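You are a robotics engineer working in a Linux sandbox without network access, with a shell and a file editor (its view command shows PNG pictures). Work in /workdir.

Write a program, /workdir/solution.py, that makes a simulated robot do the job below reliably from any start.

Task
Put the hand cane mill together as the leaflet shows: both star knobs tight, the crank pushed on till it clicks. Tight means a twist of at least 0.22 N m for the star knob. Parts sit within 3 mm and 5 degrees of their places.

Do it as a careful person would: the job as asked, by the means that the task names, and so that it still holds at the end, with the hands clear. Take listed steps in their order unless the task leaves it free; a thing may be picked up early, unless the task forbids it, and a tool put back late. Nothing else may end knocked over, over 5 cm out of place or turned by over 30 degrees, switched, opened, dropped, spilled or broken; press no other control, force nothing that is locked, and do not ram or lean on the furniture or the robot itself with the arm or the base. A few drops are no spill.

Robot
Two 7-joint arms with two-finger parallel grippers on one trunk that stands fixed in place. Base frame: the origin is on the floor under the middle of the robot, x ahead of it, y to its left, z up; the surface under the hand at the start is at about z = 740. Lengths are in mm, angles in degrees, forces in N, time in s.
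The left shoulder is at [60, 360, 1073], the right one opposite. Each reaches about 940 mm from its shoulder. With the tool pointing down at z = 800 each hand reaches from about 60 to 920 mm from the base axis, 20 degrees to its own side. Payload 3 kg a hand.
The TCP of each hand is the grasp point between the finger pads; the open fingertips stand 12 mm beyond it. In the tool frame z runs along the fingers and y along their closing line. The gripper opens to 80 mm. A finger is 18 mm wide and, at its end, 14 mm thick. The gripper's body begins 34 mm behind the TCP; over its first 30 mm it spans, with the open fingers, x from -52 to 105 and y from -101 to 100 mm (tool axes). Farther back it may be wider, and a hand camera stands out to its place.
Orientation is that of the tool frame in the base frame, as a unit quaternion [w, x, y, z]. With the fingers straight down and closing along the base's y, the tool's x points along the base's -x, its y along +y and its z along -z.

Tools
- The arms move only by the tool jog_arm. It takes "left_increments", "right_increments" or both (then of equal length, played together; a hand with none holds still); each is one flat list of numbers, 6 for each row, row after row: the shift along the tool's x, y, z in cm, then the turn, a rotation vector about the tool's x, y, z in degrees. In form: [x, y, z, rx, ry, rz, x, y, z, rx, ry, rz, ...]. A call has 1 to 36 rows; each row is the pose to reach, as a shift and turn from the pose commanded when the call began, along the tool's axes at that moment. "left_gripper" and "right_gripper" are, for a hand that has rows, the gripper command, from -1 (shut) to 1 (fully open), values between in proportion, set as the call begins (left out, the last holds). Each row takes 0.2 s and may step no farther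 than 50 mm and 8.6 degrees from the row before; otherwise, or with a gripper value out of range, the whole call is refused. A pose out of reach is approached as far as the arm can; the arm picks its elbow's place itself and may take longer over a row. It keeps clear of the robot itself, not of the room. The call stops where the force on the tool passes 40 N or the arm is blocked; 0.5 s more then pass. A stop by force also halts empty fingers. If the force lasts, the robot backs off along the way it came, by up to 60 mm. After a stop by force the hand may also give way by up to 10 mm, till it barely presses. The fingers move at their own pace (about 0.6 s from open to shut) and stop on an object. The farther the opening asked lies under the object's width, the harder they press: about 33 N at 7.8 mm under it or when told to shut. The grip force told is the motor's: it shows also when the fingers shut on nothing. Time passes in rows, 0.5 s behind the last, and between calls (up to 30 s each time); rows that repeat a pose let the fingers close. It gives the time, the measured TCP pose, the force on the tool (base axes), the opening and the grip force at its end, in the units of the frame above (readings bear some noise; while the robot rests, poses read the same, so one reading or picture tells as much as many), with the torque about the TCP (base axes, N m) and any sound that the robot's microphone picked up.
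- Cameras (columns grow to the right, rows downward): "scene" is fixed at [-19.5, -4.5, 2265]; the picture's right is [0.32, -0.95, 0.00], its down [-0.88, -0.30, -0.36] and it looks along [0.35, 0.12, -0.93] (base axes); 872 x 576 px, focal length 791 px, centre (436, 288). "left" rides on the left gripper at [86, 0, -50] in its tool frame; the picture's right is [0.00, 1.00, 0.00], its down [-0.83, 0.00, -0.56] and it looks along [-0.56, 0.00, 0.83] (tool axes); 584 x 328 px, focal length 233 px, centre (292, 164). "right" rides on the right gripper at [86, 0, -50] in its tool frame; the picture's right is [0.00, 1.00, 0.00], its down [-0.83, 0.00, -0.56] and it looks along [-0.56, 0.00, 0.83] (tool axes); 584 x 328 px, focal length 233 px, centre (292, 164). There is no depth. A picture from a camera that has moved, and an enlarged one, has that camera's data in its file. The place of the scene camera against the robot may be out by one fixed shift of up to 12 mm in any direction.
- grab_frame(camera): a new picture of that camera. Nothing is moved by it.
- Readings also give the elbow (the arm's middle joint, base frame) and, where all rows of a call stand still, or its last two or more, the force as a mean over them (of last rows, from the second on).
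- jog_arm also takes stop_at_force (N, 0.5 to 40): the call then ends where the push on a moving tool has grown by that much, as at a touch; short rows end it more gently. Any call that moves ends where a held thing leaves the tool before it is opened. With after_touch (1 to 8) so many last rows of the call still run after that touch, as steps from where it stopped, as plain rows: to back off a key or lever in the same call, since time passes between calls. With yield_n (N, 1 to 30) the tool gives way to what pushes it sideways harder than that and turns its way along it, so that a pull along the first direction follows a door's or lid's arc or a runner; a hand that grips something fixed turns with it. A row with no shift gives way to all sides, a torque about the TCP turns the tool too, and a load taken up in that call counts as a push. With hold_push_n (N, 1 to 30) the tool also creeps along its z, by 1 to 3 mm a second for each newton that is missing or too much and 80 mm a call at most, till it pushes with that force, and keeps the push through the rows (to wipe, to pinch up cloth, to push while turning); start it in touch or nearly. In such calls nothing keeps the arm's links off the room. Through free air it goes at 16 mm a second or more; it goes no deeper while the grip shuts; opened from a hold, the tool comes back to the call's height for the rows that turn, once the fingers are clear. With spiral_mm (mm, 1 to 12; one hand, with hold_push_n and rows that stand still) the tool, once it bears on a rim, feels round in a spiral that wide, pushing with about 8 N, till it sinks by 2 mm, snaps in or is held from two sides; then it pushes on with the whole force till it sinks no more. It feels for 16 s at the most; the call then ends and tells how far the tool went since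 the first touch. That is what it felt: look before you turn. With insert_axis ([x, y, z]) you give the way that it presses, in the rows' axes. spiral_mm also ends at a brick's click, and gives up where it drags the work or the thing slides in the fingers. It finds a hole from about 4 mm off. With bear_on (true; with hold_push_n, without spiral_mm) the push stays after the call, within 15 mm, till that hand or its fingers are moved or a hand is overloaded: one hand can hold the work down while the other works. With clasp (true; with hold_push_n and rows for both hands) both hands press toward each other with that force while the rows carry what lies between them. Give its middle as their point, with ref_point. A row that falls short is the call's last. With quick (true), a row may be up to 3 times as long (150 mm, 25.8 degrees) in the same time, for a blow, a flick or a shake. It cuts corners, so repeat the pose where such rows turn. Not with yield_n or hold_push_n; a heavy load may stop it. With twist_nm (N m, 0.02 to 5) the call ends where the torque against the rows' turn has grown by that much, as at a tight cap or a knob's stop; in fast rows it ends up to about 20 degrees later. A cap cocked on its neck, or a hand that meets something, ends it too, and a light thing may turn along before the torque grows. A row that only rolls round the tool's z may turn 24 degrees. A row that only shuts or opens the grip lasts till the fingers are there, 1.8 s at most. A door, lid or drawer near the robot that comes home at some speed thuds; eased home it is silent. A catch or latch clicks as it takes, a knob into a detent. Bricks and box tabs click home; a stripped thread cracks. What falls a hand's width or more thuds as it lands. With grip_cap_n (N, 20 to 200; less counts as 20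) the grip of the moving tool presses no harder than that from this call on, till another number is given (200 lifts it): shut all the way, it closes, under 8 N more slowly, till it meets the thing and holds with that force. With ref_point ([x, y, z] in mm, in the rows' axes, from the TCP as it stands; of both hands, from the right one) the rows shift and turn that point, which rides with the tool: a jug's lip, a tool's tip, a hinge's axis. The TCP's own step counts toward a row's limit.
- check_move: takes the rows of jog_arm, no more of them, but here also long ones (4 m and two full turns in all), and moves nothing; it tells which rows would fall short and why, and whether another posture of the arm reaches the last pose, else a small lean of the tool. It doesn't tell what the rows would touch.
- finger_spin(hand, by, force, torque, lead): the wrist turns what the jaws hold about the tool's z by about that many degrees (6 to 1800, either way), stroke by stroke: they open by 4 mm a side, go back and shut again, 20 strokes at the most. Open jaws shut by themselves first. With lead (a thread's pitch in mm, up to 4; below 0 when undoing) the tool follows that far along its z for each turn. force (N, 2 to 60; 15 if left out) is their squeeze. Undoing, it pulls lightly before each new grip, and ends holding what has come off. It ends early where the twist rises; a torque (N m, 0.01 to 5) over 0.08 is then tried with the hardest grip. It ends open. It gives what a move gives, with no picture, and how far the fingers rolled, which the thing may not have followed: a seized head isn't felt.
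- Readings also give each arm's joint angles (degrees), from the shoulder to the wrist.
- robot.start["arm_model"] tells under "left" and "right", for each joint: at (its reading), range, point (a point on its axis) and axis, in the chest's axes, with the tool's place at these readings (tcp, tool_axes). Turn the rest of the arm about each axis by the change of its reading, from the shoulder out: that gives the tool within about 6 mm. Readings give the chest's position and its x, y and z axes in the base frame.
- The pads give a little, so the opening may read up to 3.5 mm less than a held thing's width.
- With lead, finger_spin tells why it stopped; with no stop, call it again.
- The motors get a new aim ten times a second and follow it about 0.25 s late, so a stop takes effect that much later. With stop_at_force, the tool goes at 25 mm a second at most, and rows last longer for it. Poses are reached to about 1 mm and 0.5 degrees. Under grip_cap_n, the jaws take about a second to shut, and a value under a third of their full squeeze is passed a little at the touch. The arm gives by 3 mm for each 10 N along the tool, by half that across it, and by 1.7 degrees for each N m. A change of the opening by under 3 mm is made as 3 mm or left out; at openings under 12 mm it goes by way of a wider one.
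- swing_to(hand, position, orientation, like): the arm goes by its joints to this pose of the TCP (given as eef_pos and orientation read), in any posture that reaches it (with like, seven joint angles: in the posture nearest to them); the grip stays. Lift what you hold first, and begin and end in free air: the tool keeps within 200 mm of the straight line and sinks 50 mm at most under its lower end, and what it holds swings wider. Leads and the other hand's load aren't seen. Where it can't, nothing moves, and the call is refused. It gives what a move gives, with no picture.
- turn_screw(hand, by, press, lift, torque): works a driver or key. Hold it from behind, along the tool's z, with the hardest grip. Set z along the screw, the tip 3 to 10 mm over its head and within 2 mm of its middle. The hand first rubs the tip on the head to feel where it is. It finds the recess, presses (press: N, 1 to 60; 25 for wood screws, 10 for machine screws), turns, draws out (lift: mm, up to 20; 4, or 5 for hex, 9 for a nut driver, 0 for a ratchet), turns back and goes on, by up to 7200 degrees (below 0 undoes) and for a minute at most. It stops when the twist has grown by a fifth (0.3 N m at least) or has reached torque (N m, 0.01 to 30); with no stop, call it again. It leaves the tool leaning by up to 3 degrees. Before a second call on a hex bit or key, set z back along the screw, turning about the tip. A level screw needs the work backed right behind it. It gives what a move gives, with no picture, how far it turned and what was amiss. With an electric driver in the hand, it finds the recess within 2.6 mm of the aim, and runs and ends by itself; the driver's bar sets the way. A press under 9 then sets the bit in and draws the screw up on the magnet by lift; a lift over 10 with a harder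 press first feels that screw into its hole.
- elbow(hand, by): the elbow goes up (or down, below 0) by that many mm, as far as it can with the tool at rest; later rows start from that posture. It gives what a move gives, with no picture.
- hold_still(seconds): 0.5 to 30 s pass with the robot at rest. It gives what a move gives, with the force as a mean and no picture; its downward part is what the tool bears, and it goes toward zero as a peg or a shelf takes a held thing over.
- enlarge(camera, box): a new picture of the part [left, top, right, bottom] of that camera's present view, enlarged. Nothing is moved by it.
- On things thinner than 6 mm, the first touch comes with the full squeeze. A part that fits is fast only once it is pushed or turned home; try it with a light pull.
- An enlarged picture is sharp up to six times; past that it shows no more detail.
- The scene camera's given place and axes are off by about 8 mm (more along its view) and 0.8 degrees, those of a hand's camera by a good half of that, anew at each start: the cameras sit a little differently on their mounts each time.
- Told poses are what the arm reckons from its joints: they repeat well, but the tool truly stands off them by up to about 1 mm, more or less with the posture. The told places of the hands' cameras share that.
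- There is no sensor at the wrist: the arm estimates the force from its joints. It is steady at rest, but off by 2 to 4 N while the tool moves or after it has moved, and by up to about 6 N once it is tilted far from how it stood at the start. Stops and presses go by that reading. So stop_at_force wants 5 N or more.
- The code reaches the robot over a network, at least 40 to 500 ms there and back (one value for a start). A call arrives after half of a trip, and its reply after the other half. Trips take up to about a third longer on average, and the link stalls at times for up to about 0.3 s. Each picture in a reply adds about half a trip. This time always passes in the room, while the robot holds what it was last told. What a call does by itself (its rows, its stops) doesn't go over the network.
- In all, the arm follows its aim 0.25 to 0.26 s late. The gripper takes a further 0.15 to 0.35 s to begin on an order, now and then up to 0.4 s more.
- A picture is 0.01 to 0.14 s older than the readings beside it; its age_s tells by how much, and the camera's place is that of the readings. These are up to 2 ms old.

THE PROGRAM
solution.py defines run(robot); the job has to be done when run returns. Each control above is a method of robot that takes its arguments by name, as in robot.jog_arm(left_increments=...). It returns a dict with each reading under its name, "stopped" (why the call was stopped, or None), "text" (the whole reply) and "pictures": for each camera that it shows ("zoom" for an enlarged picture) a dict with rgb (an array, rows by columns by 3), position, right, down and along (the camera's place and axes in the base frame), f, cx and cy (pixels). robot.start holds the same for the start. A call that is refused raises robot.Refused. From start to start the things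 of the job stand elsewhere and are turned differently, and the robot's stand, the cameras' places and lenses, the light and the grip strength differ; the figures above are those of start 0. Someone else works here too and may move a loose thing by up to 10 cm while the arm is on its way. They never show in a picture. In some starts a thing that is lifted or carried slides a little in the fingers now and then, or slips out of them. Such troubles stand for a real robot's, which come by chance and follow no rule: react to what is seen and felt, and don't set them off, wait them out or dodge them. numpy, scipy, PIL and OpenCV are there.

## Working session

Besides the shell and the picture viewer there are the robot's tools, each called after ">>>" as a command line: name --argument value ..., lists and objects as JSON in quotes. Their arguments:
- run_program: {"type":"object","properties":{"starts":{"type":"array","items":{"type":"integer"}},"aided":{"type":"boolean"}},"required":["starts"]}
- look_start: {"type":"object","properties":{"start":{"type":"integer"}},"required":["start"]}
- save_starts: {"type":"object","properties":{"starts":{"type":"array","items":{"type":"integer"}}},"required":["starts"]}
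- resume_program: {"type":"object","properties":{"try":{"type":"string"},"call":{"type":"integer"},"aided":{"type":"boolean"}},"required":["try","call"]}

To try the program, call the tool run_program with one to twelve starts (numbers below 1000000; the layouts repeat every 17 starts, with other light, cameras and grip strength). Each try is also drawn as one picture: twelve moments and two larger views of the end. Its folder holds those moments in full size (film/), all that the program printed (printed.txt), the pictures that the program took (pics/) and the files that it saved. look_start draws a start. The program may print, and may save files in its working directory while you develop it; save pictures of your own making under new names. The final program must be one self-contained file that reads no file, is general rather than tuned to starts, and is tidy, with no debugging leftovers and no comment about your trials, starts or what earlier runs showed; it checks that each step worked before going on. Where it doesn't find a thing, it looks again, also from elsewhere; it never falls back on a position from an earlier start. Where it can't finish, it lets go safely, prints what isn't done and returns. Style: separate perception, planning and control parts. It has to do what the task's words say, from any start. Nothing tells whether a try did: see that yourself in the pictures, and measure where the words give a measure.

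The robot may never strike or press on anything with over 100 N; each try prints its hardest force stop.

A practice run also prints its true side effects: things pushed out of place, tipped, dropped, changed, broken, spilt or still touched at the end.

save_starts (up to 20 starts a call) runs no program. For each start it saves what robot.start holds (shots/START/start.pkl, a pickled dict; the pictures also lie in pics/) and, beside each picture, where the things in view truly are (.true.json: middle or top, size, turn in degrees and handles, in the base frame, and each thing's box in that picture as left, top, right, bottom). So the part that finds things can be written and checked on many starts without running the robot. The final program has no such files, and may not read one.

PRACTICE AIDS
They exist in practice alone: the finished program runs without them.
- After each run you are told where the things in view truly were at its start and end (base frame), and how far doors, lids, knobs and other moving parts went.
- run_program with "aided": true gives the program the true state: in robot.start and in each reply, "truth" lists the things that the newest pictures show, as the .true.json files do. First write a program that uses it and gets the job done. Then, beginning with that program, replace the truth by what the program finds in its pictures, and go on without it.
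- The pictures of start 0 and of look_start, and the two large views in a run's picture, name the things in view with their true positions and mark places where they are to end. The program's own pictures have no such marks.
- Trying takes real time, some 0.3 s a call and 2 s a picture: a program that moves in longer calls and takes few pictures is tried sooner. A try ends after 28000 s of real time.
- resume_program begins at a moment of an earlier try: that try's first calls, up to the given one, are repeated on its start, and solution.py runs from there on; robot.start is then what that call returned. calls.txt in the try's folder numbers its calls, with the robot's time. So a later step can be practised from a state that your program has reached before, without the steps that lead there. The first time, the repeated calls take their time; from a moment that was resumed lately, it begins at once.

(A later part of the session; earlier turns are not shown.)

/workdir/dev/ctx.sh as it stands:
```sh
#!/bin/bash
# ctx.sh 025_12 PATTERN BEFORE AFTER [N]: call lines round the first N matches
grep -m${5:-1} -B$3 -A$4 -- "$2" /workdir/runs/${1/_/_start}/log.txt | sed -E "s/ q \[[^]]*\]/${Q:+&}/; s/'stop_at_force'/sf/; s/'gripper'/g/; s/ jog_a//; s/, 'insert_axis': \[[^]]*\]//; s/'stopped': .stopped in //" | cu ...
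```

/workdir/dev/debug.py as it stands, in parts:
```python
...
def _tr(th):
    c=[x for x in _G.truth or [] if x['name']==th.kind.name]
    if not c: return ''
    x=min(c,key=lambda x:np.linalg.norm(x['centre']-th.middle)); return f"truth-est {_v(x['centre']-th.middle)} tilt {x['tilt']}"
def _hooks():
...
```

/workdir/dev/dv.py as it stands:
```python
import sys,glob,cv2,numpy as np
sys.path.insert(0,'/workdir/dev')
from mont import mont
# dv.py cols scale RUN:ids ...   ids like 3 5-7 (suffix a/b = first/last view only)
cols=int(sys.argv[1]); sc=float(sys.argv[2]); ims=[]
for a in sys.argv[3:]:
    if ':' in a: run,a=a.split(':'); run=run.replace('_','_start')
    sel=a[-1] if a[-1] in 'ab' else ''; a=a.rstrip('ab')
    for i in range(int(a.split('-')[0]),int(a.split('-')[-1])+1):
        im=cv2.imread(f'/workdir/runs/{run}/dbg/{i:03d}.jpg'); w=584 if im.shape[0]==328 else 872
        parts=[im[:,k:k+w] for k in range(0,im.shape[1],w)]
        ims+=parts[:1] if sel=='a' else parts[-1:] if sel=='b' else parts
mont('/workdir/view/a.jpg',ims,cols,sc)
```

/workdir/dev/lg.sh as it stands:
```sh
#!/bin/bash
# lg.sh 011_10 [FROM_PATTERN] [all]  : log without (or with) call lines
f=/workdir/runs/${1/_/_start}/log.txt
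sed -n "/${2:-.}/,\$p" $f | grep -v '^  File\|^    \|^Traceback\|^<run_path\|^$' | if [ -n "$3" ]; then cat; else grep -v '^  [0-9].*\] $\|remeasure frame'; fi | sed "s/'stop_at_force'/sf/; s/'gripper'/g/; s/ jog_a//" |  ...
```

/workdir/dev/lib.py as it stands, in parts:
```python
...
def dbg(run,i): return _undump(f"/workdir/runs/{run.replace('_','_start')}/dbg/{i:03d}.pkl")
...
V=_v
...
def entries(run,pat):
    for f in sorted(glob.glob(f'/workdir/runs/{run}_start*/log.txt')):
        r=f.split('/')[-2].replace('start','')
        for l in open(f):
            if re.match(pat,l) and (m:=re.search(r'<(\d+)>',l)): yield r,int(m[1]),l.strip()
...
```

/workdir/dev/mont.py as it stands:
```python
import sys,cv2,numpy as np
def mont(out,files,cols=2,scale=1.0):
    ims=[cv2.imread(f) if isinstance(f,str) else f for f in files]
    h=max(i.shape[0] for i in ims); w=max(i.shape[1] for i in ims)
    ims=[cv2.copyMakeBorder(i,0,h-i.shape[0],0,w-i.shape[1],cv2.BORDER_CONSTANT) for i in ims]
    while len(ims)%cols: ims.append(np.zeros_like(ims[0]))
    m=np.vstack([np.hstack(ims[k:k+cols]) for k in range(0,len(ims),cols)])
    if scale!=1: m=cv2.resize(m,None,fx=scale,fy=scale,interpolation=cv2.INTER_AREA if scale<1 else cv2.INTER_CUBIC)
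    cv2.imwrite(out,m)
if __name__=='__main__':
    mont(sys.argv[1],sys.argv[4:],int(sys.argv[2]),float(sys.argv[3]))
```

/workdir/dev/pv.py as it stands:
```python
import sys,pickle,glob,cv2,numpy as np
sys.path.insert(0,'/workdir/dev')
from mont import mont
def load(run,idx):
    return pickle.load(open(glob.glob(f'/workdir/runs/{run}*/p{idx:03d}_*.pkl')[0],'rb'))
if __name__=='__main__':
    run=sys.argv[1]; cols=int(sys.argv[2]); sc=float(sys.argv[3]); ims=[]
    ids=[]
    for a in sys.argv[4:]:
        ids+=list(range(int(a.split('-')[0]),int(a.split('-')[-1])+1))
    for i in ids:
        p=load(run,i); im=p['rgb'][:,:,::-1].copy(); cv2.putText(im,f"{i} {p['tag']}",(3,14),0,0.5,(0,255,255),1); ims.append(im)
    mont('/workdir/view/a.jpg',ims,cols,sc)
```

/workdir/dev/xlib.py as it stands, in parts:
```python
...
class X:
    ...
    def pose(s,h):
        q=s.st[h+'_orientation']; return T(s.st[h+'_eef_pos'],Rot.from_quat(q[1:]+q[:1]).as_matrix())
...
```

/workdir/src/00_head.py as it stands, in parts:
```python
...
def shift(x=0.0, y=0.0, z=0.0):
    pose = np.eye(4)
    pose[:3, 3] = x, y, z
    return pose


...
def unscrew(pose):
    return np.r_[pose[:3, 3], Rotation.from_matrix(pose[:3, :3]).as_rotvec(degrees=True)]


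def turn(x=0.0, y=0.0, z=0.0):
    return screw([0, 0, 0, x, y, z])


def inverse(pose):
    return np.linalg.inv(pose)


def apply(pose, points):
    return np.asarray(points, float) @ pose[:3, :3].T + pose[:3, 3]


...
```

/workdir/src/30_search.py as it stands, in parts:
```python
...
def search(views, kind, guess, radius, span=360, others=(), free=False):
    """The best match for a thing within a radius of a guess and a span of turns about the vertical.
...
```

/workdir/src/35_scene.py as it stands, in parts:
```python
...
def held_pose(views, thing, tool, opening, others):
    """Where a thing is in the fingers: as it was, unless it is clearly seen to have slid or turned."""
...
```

```bash
cd /workdir; grep -h "^TQ" runs/027_start{1,3,5}/log.txt | sed 's/the twist at the wrist//' | cut -c1-110; grep -h "^TX" runs/027_start1/log.txt | head -1 | cut -c1-1400
```

```text
TQ 0.07  rose to the torque asked for 364.0 7 None [548.0, 140.0, 920.0] -2.0
TQ 0.12  rose to the torque asked for 2.0 2 None [548.0, 140.0, 920.0] -2.0
TQ 0.17  rose to the torque asked for 2.0 2 None [548.0, 140.0, 920.0] -4.0
TQ 0.22  rose to the torque asked for 1.0 2 None [548.0, 140.0, 920.0] -8.0
TQ 0.3  rose to the torque asked for 1.0 2 None [548.0, 140.0, 920.0] -9.0
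TQ 0.3  rose to the torque asked for 1.0 2 None [548.0, 140.0, 920.0] -10.0
TQ 0.4  rose to the torque asked for 1.0 2 None [548.0, 140.0, 920.0] -13.0
TQ 0.5  rose to the torque asked for 154.0 5 None [548.0, 140.0, 920.0] -15.0
TQ 0.7  rose to the torque asked for 206.0 4 None [548.0, 140.0, 920.0] -20.0
TQ 1.0 it turns too hard, or the strokes slip, at about 0.82 N m 220.0 4 None [548.0, 140.0, 920.0] -22.0
TQ 1.5 it turns too hard, or the strokes slip, at about 0.80 N m 103.0 4 None [548.0, 140.0, 920.0] -21.0
TQ 0.3  rose to the torque asked for 209.0 4 None [507.0, 23.0, 920.0] -125.0
TQ 0.4  rose to the torque asked for 1.0 2 None [507.0, 23.0, 920.0] -132.0
TQ 0.5  rose to the torque asked for 1.0 2 None [507.0, 23.0, 920.0] -137.0
TQ 0.7  rose to the torque asked for 183.0 4 None [507.0, 23.0, 920.0] -148.0
TQ 0.07  rose to the torque asked for 437.0 5 None [608.0, 292.0, 920.0] -178.0
TQ 0.12  rose to the torque asked for 1.0 2 None [608.0, 292.0, 920.0] 174.0
TQ 0.17  rose to the torque asked for 1.0 2 None [608.0, 292.0, 920.0] 170.0
TQ 0.22  rose to the torque asked for 0.0 2 None [608.0, 292.0, 920.0] 169.0
TQ 0.3  rose to the torque asked for 1.0 2 None [608.0, 292.0, 920.0] 167.0
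TQ 0.3  rose to the torque asked for 0.0 2 None [608.0, 292.0, 920.0] 167.0
TQ 0.4  rose to the torque asked for 414.0 7 None [608.0, 292.0, 920.0] 165.0
TQ 0.5  rose to the torque asked for 215.0 5 None [608.0, 292.0, 920.0] 162.0
TQ 0.7  rose to the torque asked for 472.0 6 None [608.0, 292.0, 920.0] 156.0
TQ 1.0 it turns too hard, or the strokes slip, at about 0.80 N m 279.0 5 None [608.0, 292.0, 920.0] 155.0
TQ 1.5 it turns too hard, or the strokes slip, at about 1.06 N m 694.0 8 None [608.0, 292.0, 920.0] 153.0
TQ 0.3  rose to the torque asked for 209.0 4 None [565.0, 176.0, 920.0] -6.0
TQ 0.4  rose to the torque asked for 1.0 2 None [565.0, 176.0, 920.0] -15.0
TQ 0.5  rose to the torque asked for 1.0 2 None [565.0, 176.0, 920.0] -18.0
TQ 0.7  rose to the torque asked for 375.0 6 None [565.0, 176.0, 920.0] -31.0
TQ 0.3  rose to the torque asked for 191.0 4 None [605.0, 120.0, 920.0] -62.0
TQ 0.4  rose to the torque asked for 2.0 2 None [605.0, 120.0, 920.0] -67.0
TQ 0.5  rose to the torque asked for 127.0 3 None [605.0, 120.0, 920.0] -69.0
TQ 0.7  rose to the torque asked for 234.0 4 None [605.0, 120.0, 920.0] -73.0
TQ 0.3  rose to the torque asked for 135.0 3 None [639.0, 239.0, 920.0] 111.0
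TQ 0.4  rose to the torque asked for 1.0 2 None [639.0, 239.0, 920.0] 108.0
TQ 0.5  rose to the torque asked for 264.0 4 None [639.0, 239.0, 920.0] 104.0
TQ 0.7  rose to the torque asked for 535.0 7 None [639.0, 239.0, 920.0] 101.0
TX time: 1371.9 | left_eef_pos: [99.8, 689.8, 1133.0] | left_orientation: [0.001, -0.499, 0.867, 0.0] | left_force: [0.5, 0.2, 1.8] | left_mean force: [0.61, 0.19, 1.88] | left_moment: [0.03, 0.25, 0.18] | left_grip_width: 64.8 | left_grasp_force: 0.0 | left_joint angles: [-80.7, -41.6, -2.0, 147.2, -1.2, 74.3, -22.1] | left_elbow: [33.1, 214.0, 1364.1] | right_eef_pos: [547.6, 139.8, 928.9] | right_orientation: [0.002, -0.566, 0.825, 0.001] | right_force: [0.3, 1.6, 0.4] | right_mean force: [0.21, 1.55, 0.42] | right_moment: [-0.09, 0.0, 0.11] | right_grip_width: 51.4 | right_grasp_force: 0.0 | right_joint angles: [30.6, 36.0, 18.5, 90.0, -12.9, 55.9, -15.9] | right_elbow: [260.8, -210.9, 1283.0] | chest position: [-0.1, -0.1, 1073.1] | chest axes: [[1.0, 0.0, 0.0], [0.0, 1.0, 0.0], [0.0, 0.0, 1.0]] | fingers rolled: 103.0 | strokes: 4 | stopped: it turns too hard, or the strokes slip, at about 0.80 N m {'name': 'star knob', 'centre': [548.0, 140.0, 920.0], 'size': [34.0, 34.0, 28.0], 'yaw': -21.0, 'tilt': 0, 'foot_top_z': [906.0, 934.0]}
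```

```bash
cd /workdir && cat > dev/cov.py <<'EOF'
from lib import *
# cover descents: tool place in the frame's axes, in-hand pose, touch or not
for run in sys.argv[1:]:
  for f in sorted(glob.glob(f'runs/{run}_start*/log.txt')):
    r=f.split('/')[-2].replace('start',''); L=open(f).read().split('\n'); n=0
    for i,l in enumerate(L):
        if l.startswith('held gear') and n<3:
            views,(th,tool,others)=dbg(r,int(re.search(r'<(\d+)>',l)[1]))
            if abs(tool[2,3]-908)>6: continue
            fr=others[0][1]; seen=held_pose(views,th,tool,72,others)
            if np.linalg.norm(apply(inverse(fr),tool[:3,3])[:2]-(0,100))>10: continue
            nxt=next(x for x in L[i+1:] if re.search(r'jog_a n[4-9]',x)); p=np.array(re.search(r'\} \[([^\]]*)\]',nxt)[1].split(),float); n+=1
            d=p-tool[:3,3]; d[2]=0
            print(r,nxt.split()[2],'tool',V(apply(inverse(fr),p)),'foot',V(unscrew(inverse(fr)@shift(*d)@seen.pose@turn(z=90))),L[i+1][16:40],'TOUCH' in nxt, l[l.index('truth-est')+9:][:18])
EOF
dev/py dev/cov.py 025 027
```

```text
025_12 l tool [0.4 100.0 155.3] foot [0.2 92.9 23.2 0.2 0.0 0.1] True [-0.3 -1.0 0.2 0.0  False  [0.7 0.5 0.7] til
025_13 l tool [1.8 100.6 163.4] foot [2.3 93.1 22.7 0.2 -0.2 -0.1] True [0.6 -1.0 0.2 0.0 - True  [-0.2 1.0 1.1] ti
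025_15 l tool [0.4 100.6 162.7] foot [0.5 92.8 22.7 0.2 -0.1 0.1] True [-0.1 -0.9 0.2 0.0  True  [-0.7 1.3 0.2] ti
025_16 l tool [0.6 101.5 163.1] foot [-0.3 93.2 22.9 -0.0 0.2 -0.1] True [-0.2 -0.6 0.1 0.0  True  [-0.1 0.5 1.4] ti
025_16 l tool [0.8 101.3 163.5] foot [0.1 92.8 22.4 -0.1 0.1 0.2] True [-0.0 -0.6 0.1 0.0  True  [0.1 0.3 0.9] til
025_4 l tool [0.4 100.3 154.6] foot [0.7 92.7 23.1 0.1 -0.1 -0.0] True [-0.4 -0.8 0.1 0.0  False  [-0.1 0.7 1.0] ti
027_1 l tool [0.4 100.8 161.8] foot [0.7 94.3 22.4 0.5 -0.1 0.3] True [0.1 -0.5 0.0 0.0 0 True  [-0.1 -0.7 1.2] t
027_1 l tool [-0.1 99.8 162.1] foot [-0.3 91.6 22.6 0.2 0.0 -0.1] True [-0.0 -0.8 0.1 0.0  True  [-0.3 0.5 1.0] ti
027_1 l tool [0.2 102.2 157.8] foot [0.4 93.7 22.9 0.1 -0.1 -0.0] True [-0.1 -0.6 0.0 0.0  False  [0.4 0.1 1.7] til
027_10 l tool [0.5 99.7 162.3] foot [0.0 91.8 23.5 -0.1 0.2 -0.2] True [-0.2 -0.7 0.1 0.0  True  [0.1 0.9 1.5] til
027_10 l tool [-0.1 100.5 162.9] foot [-0.0 92.5 22.9 0.1 -0.1 -0.3] True [-0.3 -0.8 0.1 0.0  True  [-0.2 1.0 1.1] ti
027_11 l tool [-0.9 99.9 162.6] foot [-1.9 93.1 23.2 0.4 0.3 0.0] True [-0.0 -0.7 0.2 0.0  True  [0.0 -0.2 0.8] ti
027_11 l tool [0.6 99.1 163.0] foot [1.3 91.6 22.6 -0.0 -0.3 -0.2] True [-0.1 -0.8 0.2 0.0  True  [0.4 0.5 0.3] til
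027_11 l tool [-0.1 100.0 162.7] foot [-0.1 91.3 23.9 -0.1 -0.1 0.1] True [-0.1 -0.7 0.2 0.0  True  [0.3 0.3 0.1] til
027_3 l tool [1.5 100.4 164.7] foot [1.5 94.4 21.8 0.6 -0.3 -0.2] True [0.0 -0.1 -0.0 -0.0 True  [0.5 0.2 2.0] til
027_3 l tool [0.7 100.9 164.8] foot [0.6 91.8 23.2 0.0 -0.0 -0.0] True [0.2 -0.5 0.1 0.0 - True  [0.6 0.7 1.5] til
027_3 l tool [0.2 99.5 156.4] foot [0.4 93.0 22.5 0.2 -0.2 -0.3] True [0.2 -0.4 0.0 0.0 - True  [0.3 0.3 2.2] til
027_5 l tool [-1.2 99.3 163.0] foot [-0.8 92.3 23.5 0.3 -0.1 0.3] True [-0.5 -1.3 0.1 0.0  True  [-0.0 1.6 0.8] ti
027_5 l tool [-1.0 101.7 163.5] foot [-1.1 91.6 23.4 0.0 -0.0 -0.0] True [-0.8 -1.1 0.1 0.0  True  [0.4 1.0 1.8] til
027_5 l tool [0.1 97.8 163.7] foot [0.3 91.1 22.8 0.2 0.0 -0.0] True [-0.7 -0.9 0.1 0.0  True  [0.0 0.6 0.5] til
027_6 l tool [1.1 99.1 163.5] foot [0.8 92.8 22.7 0.7 0.0 -0.4] True [-0.1 -0.9 0.2 0.0  True  [-0.5 1.5 0.1] ti
027_6 l tool [-0.2 100.7 163.0] foot [0.0 92.3 23.2 0.0 -0.2 0.2] True [-0.1 -1.0 0.2 0.0  True  [-0.2 1.4 -0.4] t
027_6 l tool [-0.2 100.8 163.6] foot [-0.4 91.8 23.0 -0.1 0.0 0.1] True [-0.3 -0.8 0.2 0.0  True  [-0.6 1.0 -0.1] t
027_7 l tool [1.5 99.0 163.3] foot [1.0 91.9 22.8 0.1 0.1 -0.2] True [0.3 -0.8 0.1 0.0 0 True  [-0.4 0.3 1.0] ti
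027_7 l tool [0.4 100.5 162.9] foot [0.6 91.9 23.8 -0.1 -0.1 -0.2] True [0.3 -1.0 0.1 0.0 - True  [0.3 0.7 1.0] til
027_7 l tool [0.7 99.3 162.7] foot [1.1 92.6 22.8 0.3 -0.2 -0.1] True [0.2 -0.8 0.1 0.0 - True  [0.3 -0.0 1.0] ti
027_8 l tool [0.4 98.3 163.9] foot [1.1 91.5 22.2 0.2 -0.5 -0.0] True [-0.7 -0.9 0.0 0.0  True  [0.5 1.2 0.9] til
027_8 l tool [-0.6 99.9 163.4] foot [-1.6 93.5 22.3 0.4 0.2 0.1] True [-0.8 -0.8 0.0 0.0  True  [0.6 0.7 0.8] til
027_8 l tool [-0.5 99.0 163.7] foot [-1.3 92.3 23.1 0.2 0.3 0.1] True [-0.8 -0.8 0.1 0.0  True  [1.1 0.8 2.0] til
027_9 l tool [0.5 98.6 154.0] foot [0.5 91.4 22.7 0.0 -0.1 0.0] True [0.4 -1.2 0.1 0.0 0 False  [-0.8 0.3 1.2] ti
```

```bash
cd /workdir && cat > dev/ev.py <<'EOF'
import sys,glob,re,collections
# events by step
for run in sys.argv[1:]:
  for f in sorted(glob.glob(f'/workdir/runs/{run}_start*/log.txt'),key=lambda f:int(f.split('_start')[1].split('/')[0])):
    step='prep'; E=collections.OrderedDict()
    for l in open(f):
        if l.startswith('===='): step=l.split()[3][:5]
        e=None
        if 'spiral_mm' in l: e='spiral'
        elif l.startswith('!! SETBACK'):
            e=next((k for k in('slipped','no longer','stuck','not where','does not sit','no hand','nowhere','not to be seen','refused','left the tool','did not arrive','did not click','out of the arm','free way','is to be seen') if k in l),l[11:60].strip())
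            if e=='left the tool': e=None
        elif ' MOVE ' in l: e='mv'
        elif l.startswith('leads'): e='leads'
        elif l.startswith('identify') and ' False ' in l: e='idF'
        elif l.startswith('confirm') and ' False ' in l: e='confF'
        elif l.startswith('Traceback'): e='EXC'
        if e: E.setdefault(step,collections.Counter())[e]+=1
    print(f.split('/')[-2].replace('start',''),' | '.join(f"{s}: "+','.join(k+(f'*{n}' if n>1 else '') for k,n in c.items()) for s,c in E.items()))
EOF
dev/py dev/ev.py 025 027
```

```text
025_0 low: spiral | tall: mv | star: the star knob bound on its thread,idF*56,mv*28,refused,the star knob could not be brought to hand
025_2 pulp: spiral | tall: mv | pinne: mv | rubbe: mv | gear: mv,did not arrive*31
025_4 juice: spiral*2 | pulp: spiral,confF | low: not where,mv | tall: mv | pinne: mv | rubbe: refused,mv,spiral
025_12 short: spiral | tall: spiral*3,stuck | long: mv | rubbe: spiral
025_13 low: slipped*2,mv*3,spiral | gear: spiral
025_14 pulp: spiral*3,stuck | tall: mv | star: the star knob bound on its thread,leads,spiral*58,stuck*29,refused*2
025_15 juice: spiral | low: mv | tall: no longer | pinne: mv | rubbe: mv | gear: mv,spiral
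025_16 pulp: mv*3,spiral | tall: mv | pinne: mv | gear: spiral*4,stuck
027_1 pulp: no longer | low: mv | pinne: mv | rubbe: mv | gear: spiral*4,stuck*2,slipped,mv*11,no longer | crank: slipped,mv
027_3 low: slipped | short: slipped | pinne: mv*2,slipped | rubbe: mv | bridg: slipped,leads | star: mv | gear: mv,spiral*4,stuck*2 | crank: does not sit
027_5 short: mv,no hand,slipped | tall: not where,mv | pinne: mv*3,slipped | star: mv,spiral*2,stuck | gear: slipped*3,mv*8,spiral*10,stuck*5,no longer,no hand*11
027_6 low: mv | star: mv*2 | gear: spiral*52,stuck*26,mv*4,no longer
027_7 juice: not where | pulp: mv,spiral | short: mv*2 | pinne: mv | star: mv | gear: spiral*54,stuck*27,mv*3
027_8 pulp: spiral | pinne: mv | rubbe: spiral | star: mv | gear: mv*2,spiral*16,stuck*8,out of the arm*21
027_9 pinne: mv | star: mv
027_10 juice: no longer | gear: spiral*4,stuck*2,slipped,mv*26,the gear cover could not be brought to hand
027_11 rubbe: not where | gear: mv*3,spiral*22,stuck*11
```

```bash
cd /workdir && dev/ctx.sh 027_8 "out of the arm" 40 0 | grep "PLAN\|inspect\|SETB"; dev/ctx.sh 027_8 "out of the arm" 2 0; echo; W=150 dev/lg.sh 027_10 "slipped" | head -14; echo; W=150 dev/lg.sh 027_5 | tail -8; echo;  Q=1 dev/ctx.sh 027_7 "not where" 5 0;  Q=1 dev/ctx.sh 027_11 "not where" 5 0;  Q=1 dev/ctx.sh 027_5 "not where" 5 0; grep -h "PLAN juice" runs/027_start7/log.txt;  grep -h "PLAN rubber" runs/027_start11/log.txt;  grep -h "PLAN tall" runs/027_start5/log.txt
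```

```text
PLAN gear cover left seat from [481 603] to [590 286 749] cost 18+0 w 72 lean 0
inspect gear c  0.49 [0.4 -4.2 -0.0 -0.0 0.0 3.6] truth-est [0.3 0.3 -0.5] tilt 0 <108>
!! SETBACK the gear cover stuck 6 mm short of where it was to go
!! SETBACK the place is out of the arm's reach
  756 2031s l n36 {sf: 25} [590.0 300.4 1066.2] F [0 -3 -4] M [0.18 0.07 -0.08] w 72.0 
  757 2033s l n6 {sf: 25} [588.4 299.9 1095.0] F [0 -0 -4] M [0.08 0.04 -0.05] w 72.0 
!! SETBACK the place is out of the arm's reach

!! SETBACK the gear cover slipped out of the fingers
refresh new gear cover [922 543 756] 0.77 up [-1.0 -0.0 -0.0] truth-est [-4.7 -1.0 -0.0] tilt 90
refresh new gear cover [922 543 756] 0.77 up [-1.0 -0.0 -0.0] truth-est [-4.6 -1.0 -0.0] tilt 90
PLAN gear cover left MOVE from [993 537] to [450 600 740] cost 18+11 w 72 lean 30
refresh new gear cover [922 543 756] 0.77 up [-1.0 -0.0 -0.0] truth-est [-4.7 -1.0 -0.0] tilt 90
refresh new gear cover [922 543 756] 0.77 up [-1.0 -0.0 -0.0] truth-est [-4.7 -1.0 -0.0] tilt 90
PLAN gear cover left MOVE from [993 537] to [462 607 742] cost 17+12 w 72 lean 24
refresh new gear cover [922 543 756] 0.77 up [-1.0 -0.0 -0.0] truth-est [-4.7 -1.0 -0.0] tilt 90
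refresh new gear cover [922 543 756] 0.77 up [-1.0 -0.0 -0.0] truth-est [-4.6 -1.0 -0.0] tilt 90
PLAN gear cover left MOVE from [993 537] to [450 600 740] cost 20+11 w 72 lean 30
refresh new gear cover [922 543 756] 0.77 up [-1.0 -0.0 -0.0] truth-est [-4.6 -1.0 -0.0] tilt 90
refresh new gear cover [922 543 756] 0.76 up [-1.0 -0.0 -0.0] truth-est [-4.7 -1.0 -0.0] tilt 90
PLAN gear cover left MOVE from [993 537] to [474 614 743] cost 17+14 w 72 lean 18
refresh new gear cover [922 543 756] 0.77 up [-1.0 -0.0 -0.0] truth-est [-4.7 -1.0 -0.0] tilt 90

identify gear c [663 381 749] True gear c 0.56 [654 378 761] up [1.00 -0.01 0.08] truth-est [0.8 0.5 2.5] tilt 85 <151>
!! SETBACK the gear cover lies where no hand can get at it
refresh new gear cover [656 380 756] 0.56 up [1.0 -0.0 -0.0] truth-est [-1.1 -1.4 7.0] tilt 85
identify gear c [663 381 749] True gear c 0.56 [654 379 761] up [1.00 -0.01 0.08] truth-est [0.8 0.5 2.3] tilt 85 <152>
!! SETBACK the gear cover lies where no hand can get at it
refresh new gear cover [656 380 756] 0.56 up [1.0 -0.0 -0.0] truth-est [-1.1 -1.4 7.0] tilt 85
identify gear c [663 381 749] True gear c 0.58 [654 379 761] up [1.00 -0.01 0.08] truth-est [0.8 0.5 2.3] tilt 85 <153>
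!! SETBACK the gear cover lies where no hand can get at it

  46 68s r n21 {g: -0.6} [422.6 277.5 831.6] F [1 -0 0] M [0.09 -0.05 0.04] w 16.0 q [56 50 5 79 -5 52 46] 
inspect juice   0.60 [-1.8 -1.3 -0.0 0.0 0.0 -0.0] truth-est [1.8 1.5 0.5] tilt 0 <3>
  49 72s r n14 {sf: 8.0} [422.3 276.9 765.7] F [0 0 -1] M [-0.02 -0.06 -0.10] w 16.0 q [57 57 5 77 -6 46 46] 
  50 73s r n1 {'grip_cap_n': 200, g: -1.0} [422.3 276.9 765.7] F [0 0 -1] M [0.00 -0.06 -0.11] w 0.0 q [57 57 5 77 -6 46 46] 
  51 74s r n1 {g: -0.6} [422.3 276.9 765.7] F [0 0 -1] M [-0.01 -0.06 -0.10] w 16.0 q [57 57 5 77 -6 46 46] 
!! SETBACK the juice pan was not where the fingers reached for it
  318 532s r n15 {g: -0.1} [805.5 -304.9 824.1] F [1 0 3] M [0.11 0.25 -0.01] w 35.6 q [4 53 -0 74 0 53 34] 
inspect rubber  0.75 [-1.8 1.2 -0.0 0.0 0.0 -0.0] truth-est [0.4 -0.5 0.5] tilt 0 <48>
  321 536s r n15 {sf: 8.0} [805.0 -302.8 757.2] F [0 0 2] M [0.07 0.26 0.16] w 35.6 q [4 61 -0 70 0 49 34] 
  322 538s r n1 {'grip_cap_n': 20, g: -1.0} [805.0 -302.8 757.2] F [0 0 2] M [0.06 0.26 0.16] w 0.0 q [4 61 -0 70 0 49 34] 
  323 540s r n1 {g: -0.1} [805.0 -302.8 757.2] F [0 0 2] M [0.09 0.27 0.16] w 36.0 q [4 61 -0 70 0 49 34] 
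!! SETBACK the rubber buffer was not where the fingers reached for it
  265 498s r swing n0  [619.0 -327.4 1079.9] F [2 -2 -1] M [0.27 0.07 0.06] w 13.4 q [-3 2 6 115 -0 63 -71] 
  266 502s r n14 {g: -0.03} [860.8 -311.3 854.4] F [1 -2 0] M [0.32 0.04 0.07] w 39.4 q [3 69 1 41 -1 70 -71] 
inspect tall b  0.67 [4.3 -2.1 0.0 0.0 0.0 -0.5] truth-est [-0.3 -0.1 0.3] tilt 0 <39>
  269 506s r n16 {sf: 8.0} [862.7 -317.0 798.6] F [2 -1 1] M [0.22 0.18 -0.02] w 39.4 q [3 81 2 26 -2 73 -71] ## {'right hand out of reach, approached as far as the arm can': 'row 15 (row 15: the arm is stretch
  270 507s r n1 {g: -0.03} [862.8 -316.9 798.7] F [2 -1 1] M [0.23 0.18 -0.02] w 39.4 q [3 81 2 26 -2 73 -71] 
!! SETBACK the tall bearing block was not where the fingers reached for it
PLAN juice pan right seat from [439 226] to [577 51 750] cost 2+0 w 2.5 lean 0
PLAN juice pan right seat from [341 241] to [577 51 750] cost 2+0 w 2.5 lean 1
PLAN rubber buffer left seat from [394 -298] to [562 87 879] cost 2+0 w 22 lean 0
PLAN rubber buffer right seat from [806 -305] to [567 204 879] cost 10+0 w 22 lean 0
PLAN rubber buffer right seat from [794 -251] to [567 204 879] cost 2+0 w 22 lean 0
PLAN tall bearing block left seat from [674 -36] to [618 238 811] cost 2+2 w 25 lean 0
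PLAN tall bearing block right seat from [864 -304] to [626 121 811] cost 14+2 w 25 lean 0
PLAN tall bearing block right MOVE from [868 -307] to [690 -300 789] cost 4+3 w 38 lean 0
PLAN tall bearing block right seat from [689 -300] to [626 121 811] cost 2+1 w 25 lean 0
```

```bash
cd /workdir && for f in runs/02[457]_start*/log.txt; do awk -v f=${f:5:11} '/SETBACK.*slipped/{s=$0; getline a; for(i=0;i<40&&a!~/^refresh new|^leads/;i++) getline a; print f, substr(last,1,58), substr(s,16,10), "|", substr(a,1,95)} /left the tool/&&/jog_a/{last=$0}' $f; done; ls runs/027_start5/film | tail -3
```

```text
024_start10   254 502s l jog_a n5  [681.4 476.5 842.5] F [0 -1 2] M [0 long rolle | refresh new long roller [687 471 776] 0.42 up [-0.0 -0.0 1.0] truth-est [-2.4 -0.7 0.2] tilt 90
024_start10   468 1164s r jog_a n5  [640.0 -305.6 825.9] F [1 -2 -0] M pinned bea | refresh new pinned bearing block [597 -311 752] 0.71 up [-0.8 0.0 -0.6] truth-est [1.9 6.2 0.3]
025_start13   108 206s r jog_a n26  [565.1 -49.4 966.1] F [-1 0 -2] M  low bearin | refresh new low bearing block [587 -86 753] 0.63 up [-1.0 0.0 0.0] truth-est [0.4 2.1 -0.5] til
025_start13   204 425s r jog_a n34  [335.9 228.9 912.5] F [-2 -1 -2] M low bearin | refresh new low bearing block [405 112 749] 0.64 up [0.0 -0.0 1.0] truth-est [3.7 -1.7 0.1] til
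027_start1/   608 1994s l jog_a n5  [729.6 433.0 939.3] F [2 2 3] M [- gear cover | refresh new gear cover [809 447 756] 0.53 up [1.0 -0.0 0.0] truth-est [2.9 -2.5 -0.0] tilt 90
027_start1/   802 2458s r jog_a n12  [530.2 -52.6 884.2] F [1 -0 -1] M crank slip | refresh new crank [588 -32 753] 0.52 up [-0.0 -0.0 -1.0] truth-est [1.1 -5.3 0.0] tilt 88
027_start10   522 1427s l jog_a n25  [718.1 594.9 1110.0] F [2 -2 -1]  gear cover | refresh new gear cover [922 543 756] 0.77 up [-1.0 -0.0 -0.0] truth-est [-4.7 -1.0 -0.0] tilt 9
027_start3/   101 169s r jog_a n29  [468.9 113.6 963.8] F [1 -1 -3] M  low bearin | refresh new pinned bearing block [465 182 755] 0.60 up [-0.0 -0.0 1.0] truth-est [1.1 0.2 0.0] 
027_start3/   181 320s l jog_a n5  [606.7 473.0 840.5] F [-0 -0 2] M [ short roll | refresh new short roller [607 475 776] 0.43 up [-0.0 -0.0 1.0] truth-est [4.9 2.9 0.2] tilt 90
027_start3/   306 541s r jog_a n9  [385.6 21.3 801.4] F [1 -1 -2] M [0 pinned bea | refresh new pinned bearing block [388 26 755] 0.65 up [0.0 0.0 1.0] truth-est [-0.7 0.4 0.0] ti
027_start3/   458 790s l jog_a n5  [701.9 84.3 829.2] F [-1 2 2] M [-0 bridge pla | leads bridge ['[715 60 748]'] <64>
027_start5/   198 364s l jog_a n5  [695.9 388.6 841.1] F [1 0 2] M [0. short roll | refresh new short roller [695 392 776] 0.45 up [-0.0 0.0 1.0] truth-est [1.0 3.6 0.2] tilt 90
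027_start5/   392 738s l jog_a n5  [603.6 -111.7 825.3] F [2 1 0] M [- pinned bea | refresh new pinned bearing block [643 -110 754] 0.52 up [0.0 0.6 -0.8] truth-est [1.1 -3.1 0.3]
027_start5/   686 1761s l jog_a n17  [723.0 577.7 1091.3] F [2 2 0] M  gear cover | refresh new gear cover [874 543 756] 0.57 up [1.0 -0.0 0.0] truth-est [1.6 3.3 -0.0] tilt 90
027_start5/   925 2420s l jog_a n28  [524.7 393.6 1109.8] F [0 1 0] M  gear cover | refresh new gear cover [461 273 776] 0.74 up [-0.0 -1.0 0.0] truth-est [-1.2 -1.6 0.0] tilt 90
027_start5/   995 2613s l jog_a n18  [529.1 442.4 1107.6] F [1 -1 -0]  gear cover | refresh new gear cover [656 380 756] 0.55 up [1.0 -0.0 -0.0] truth-est [-1.1 -1.4 7.0] tilt 85
09_2749s.png
10_2876s.png
11_2973s.png
```

```bash
cd /workdir && dev/py dev/dv.py 1 0.9 027_5:153
```

```text
(no output)
```

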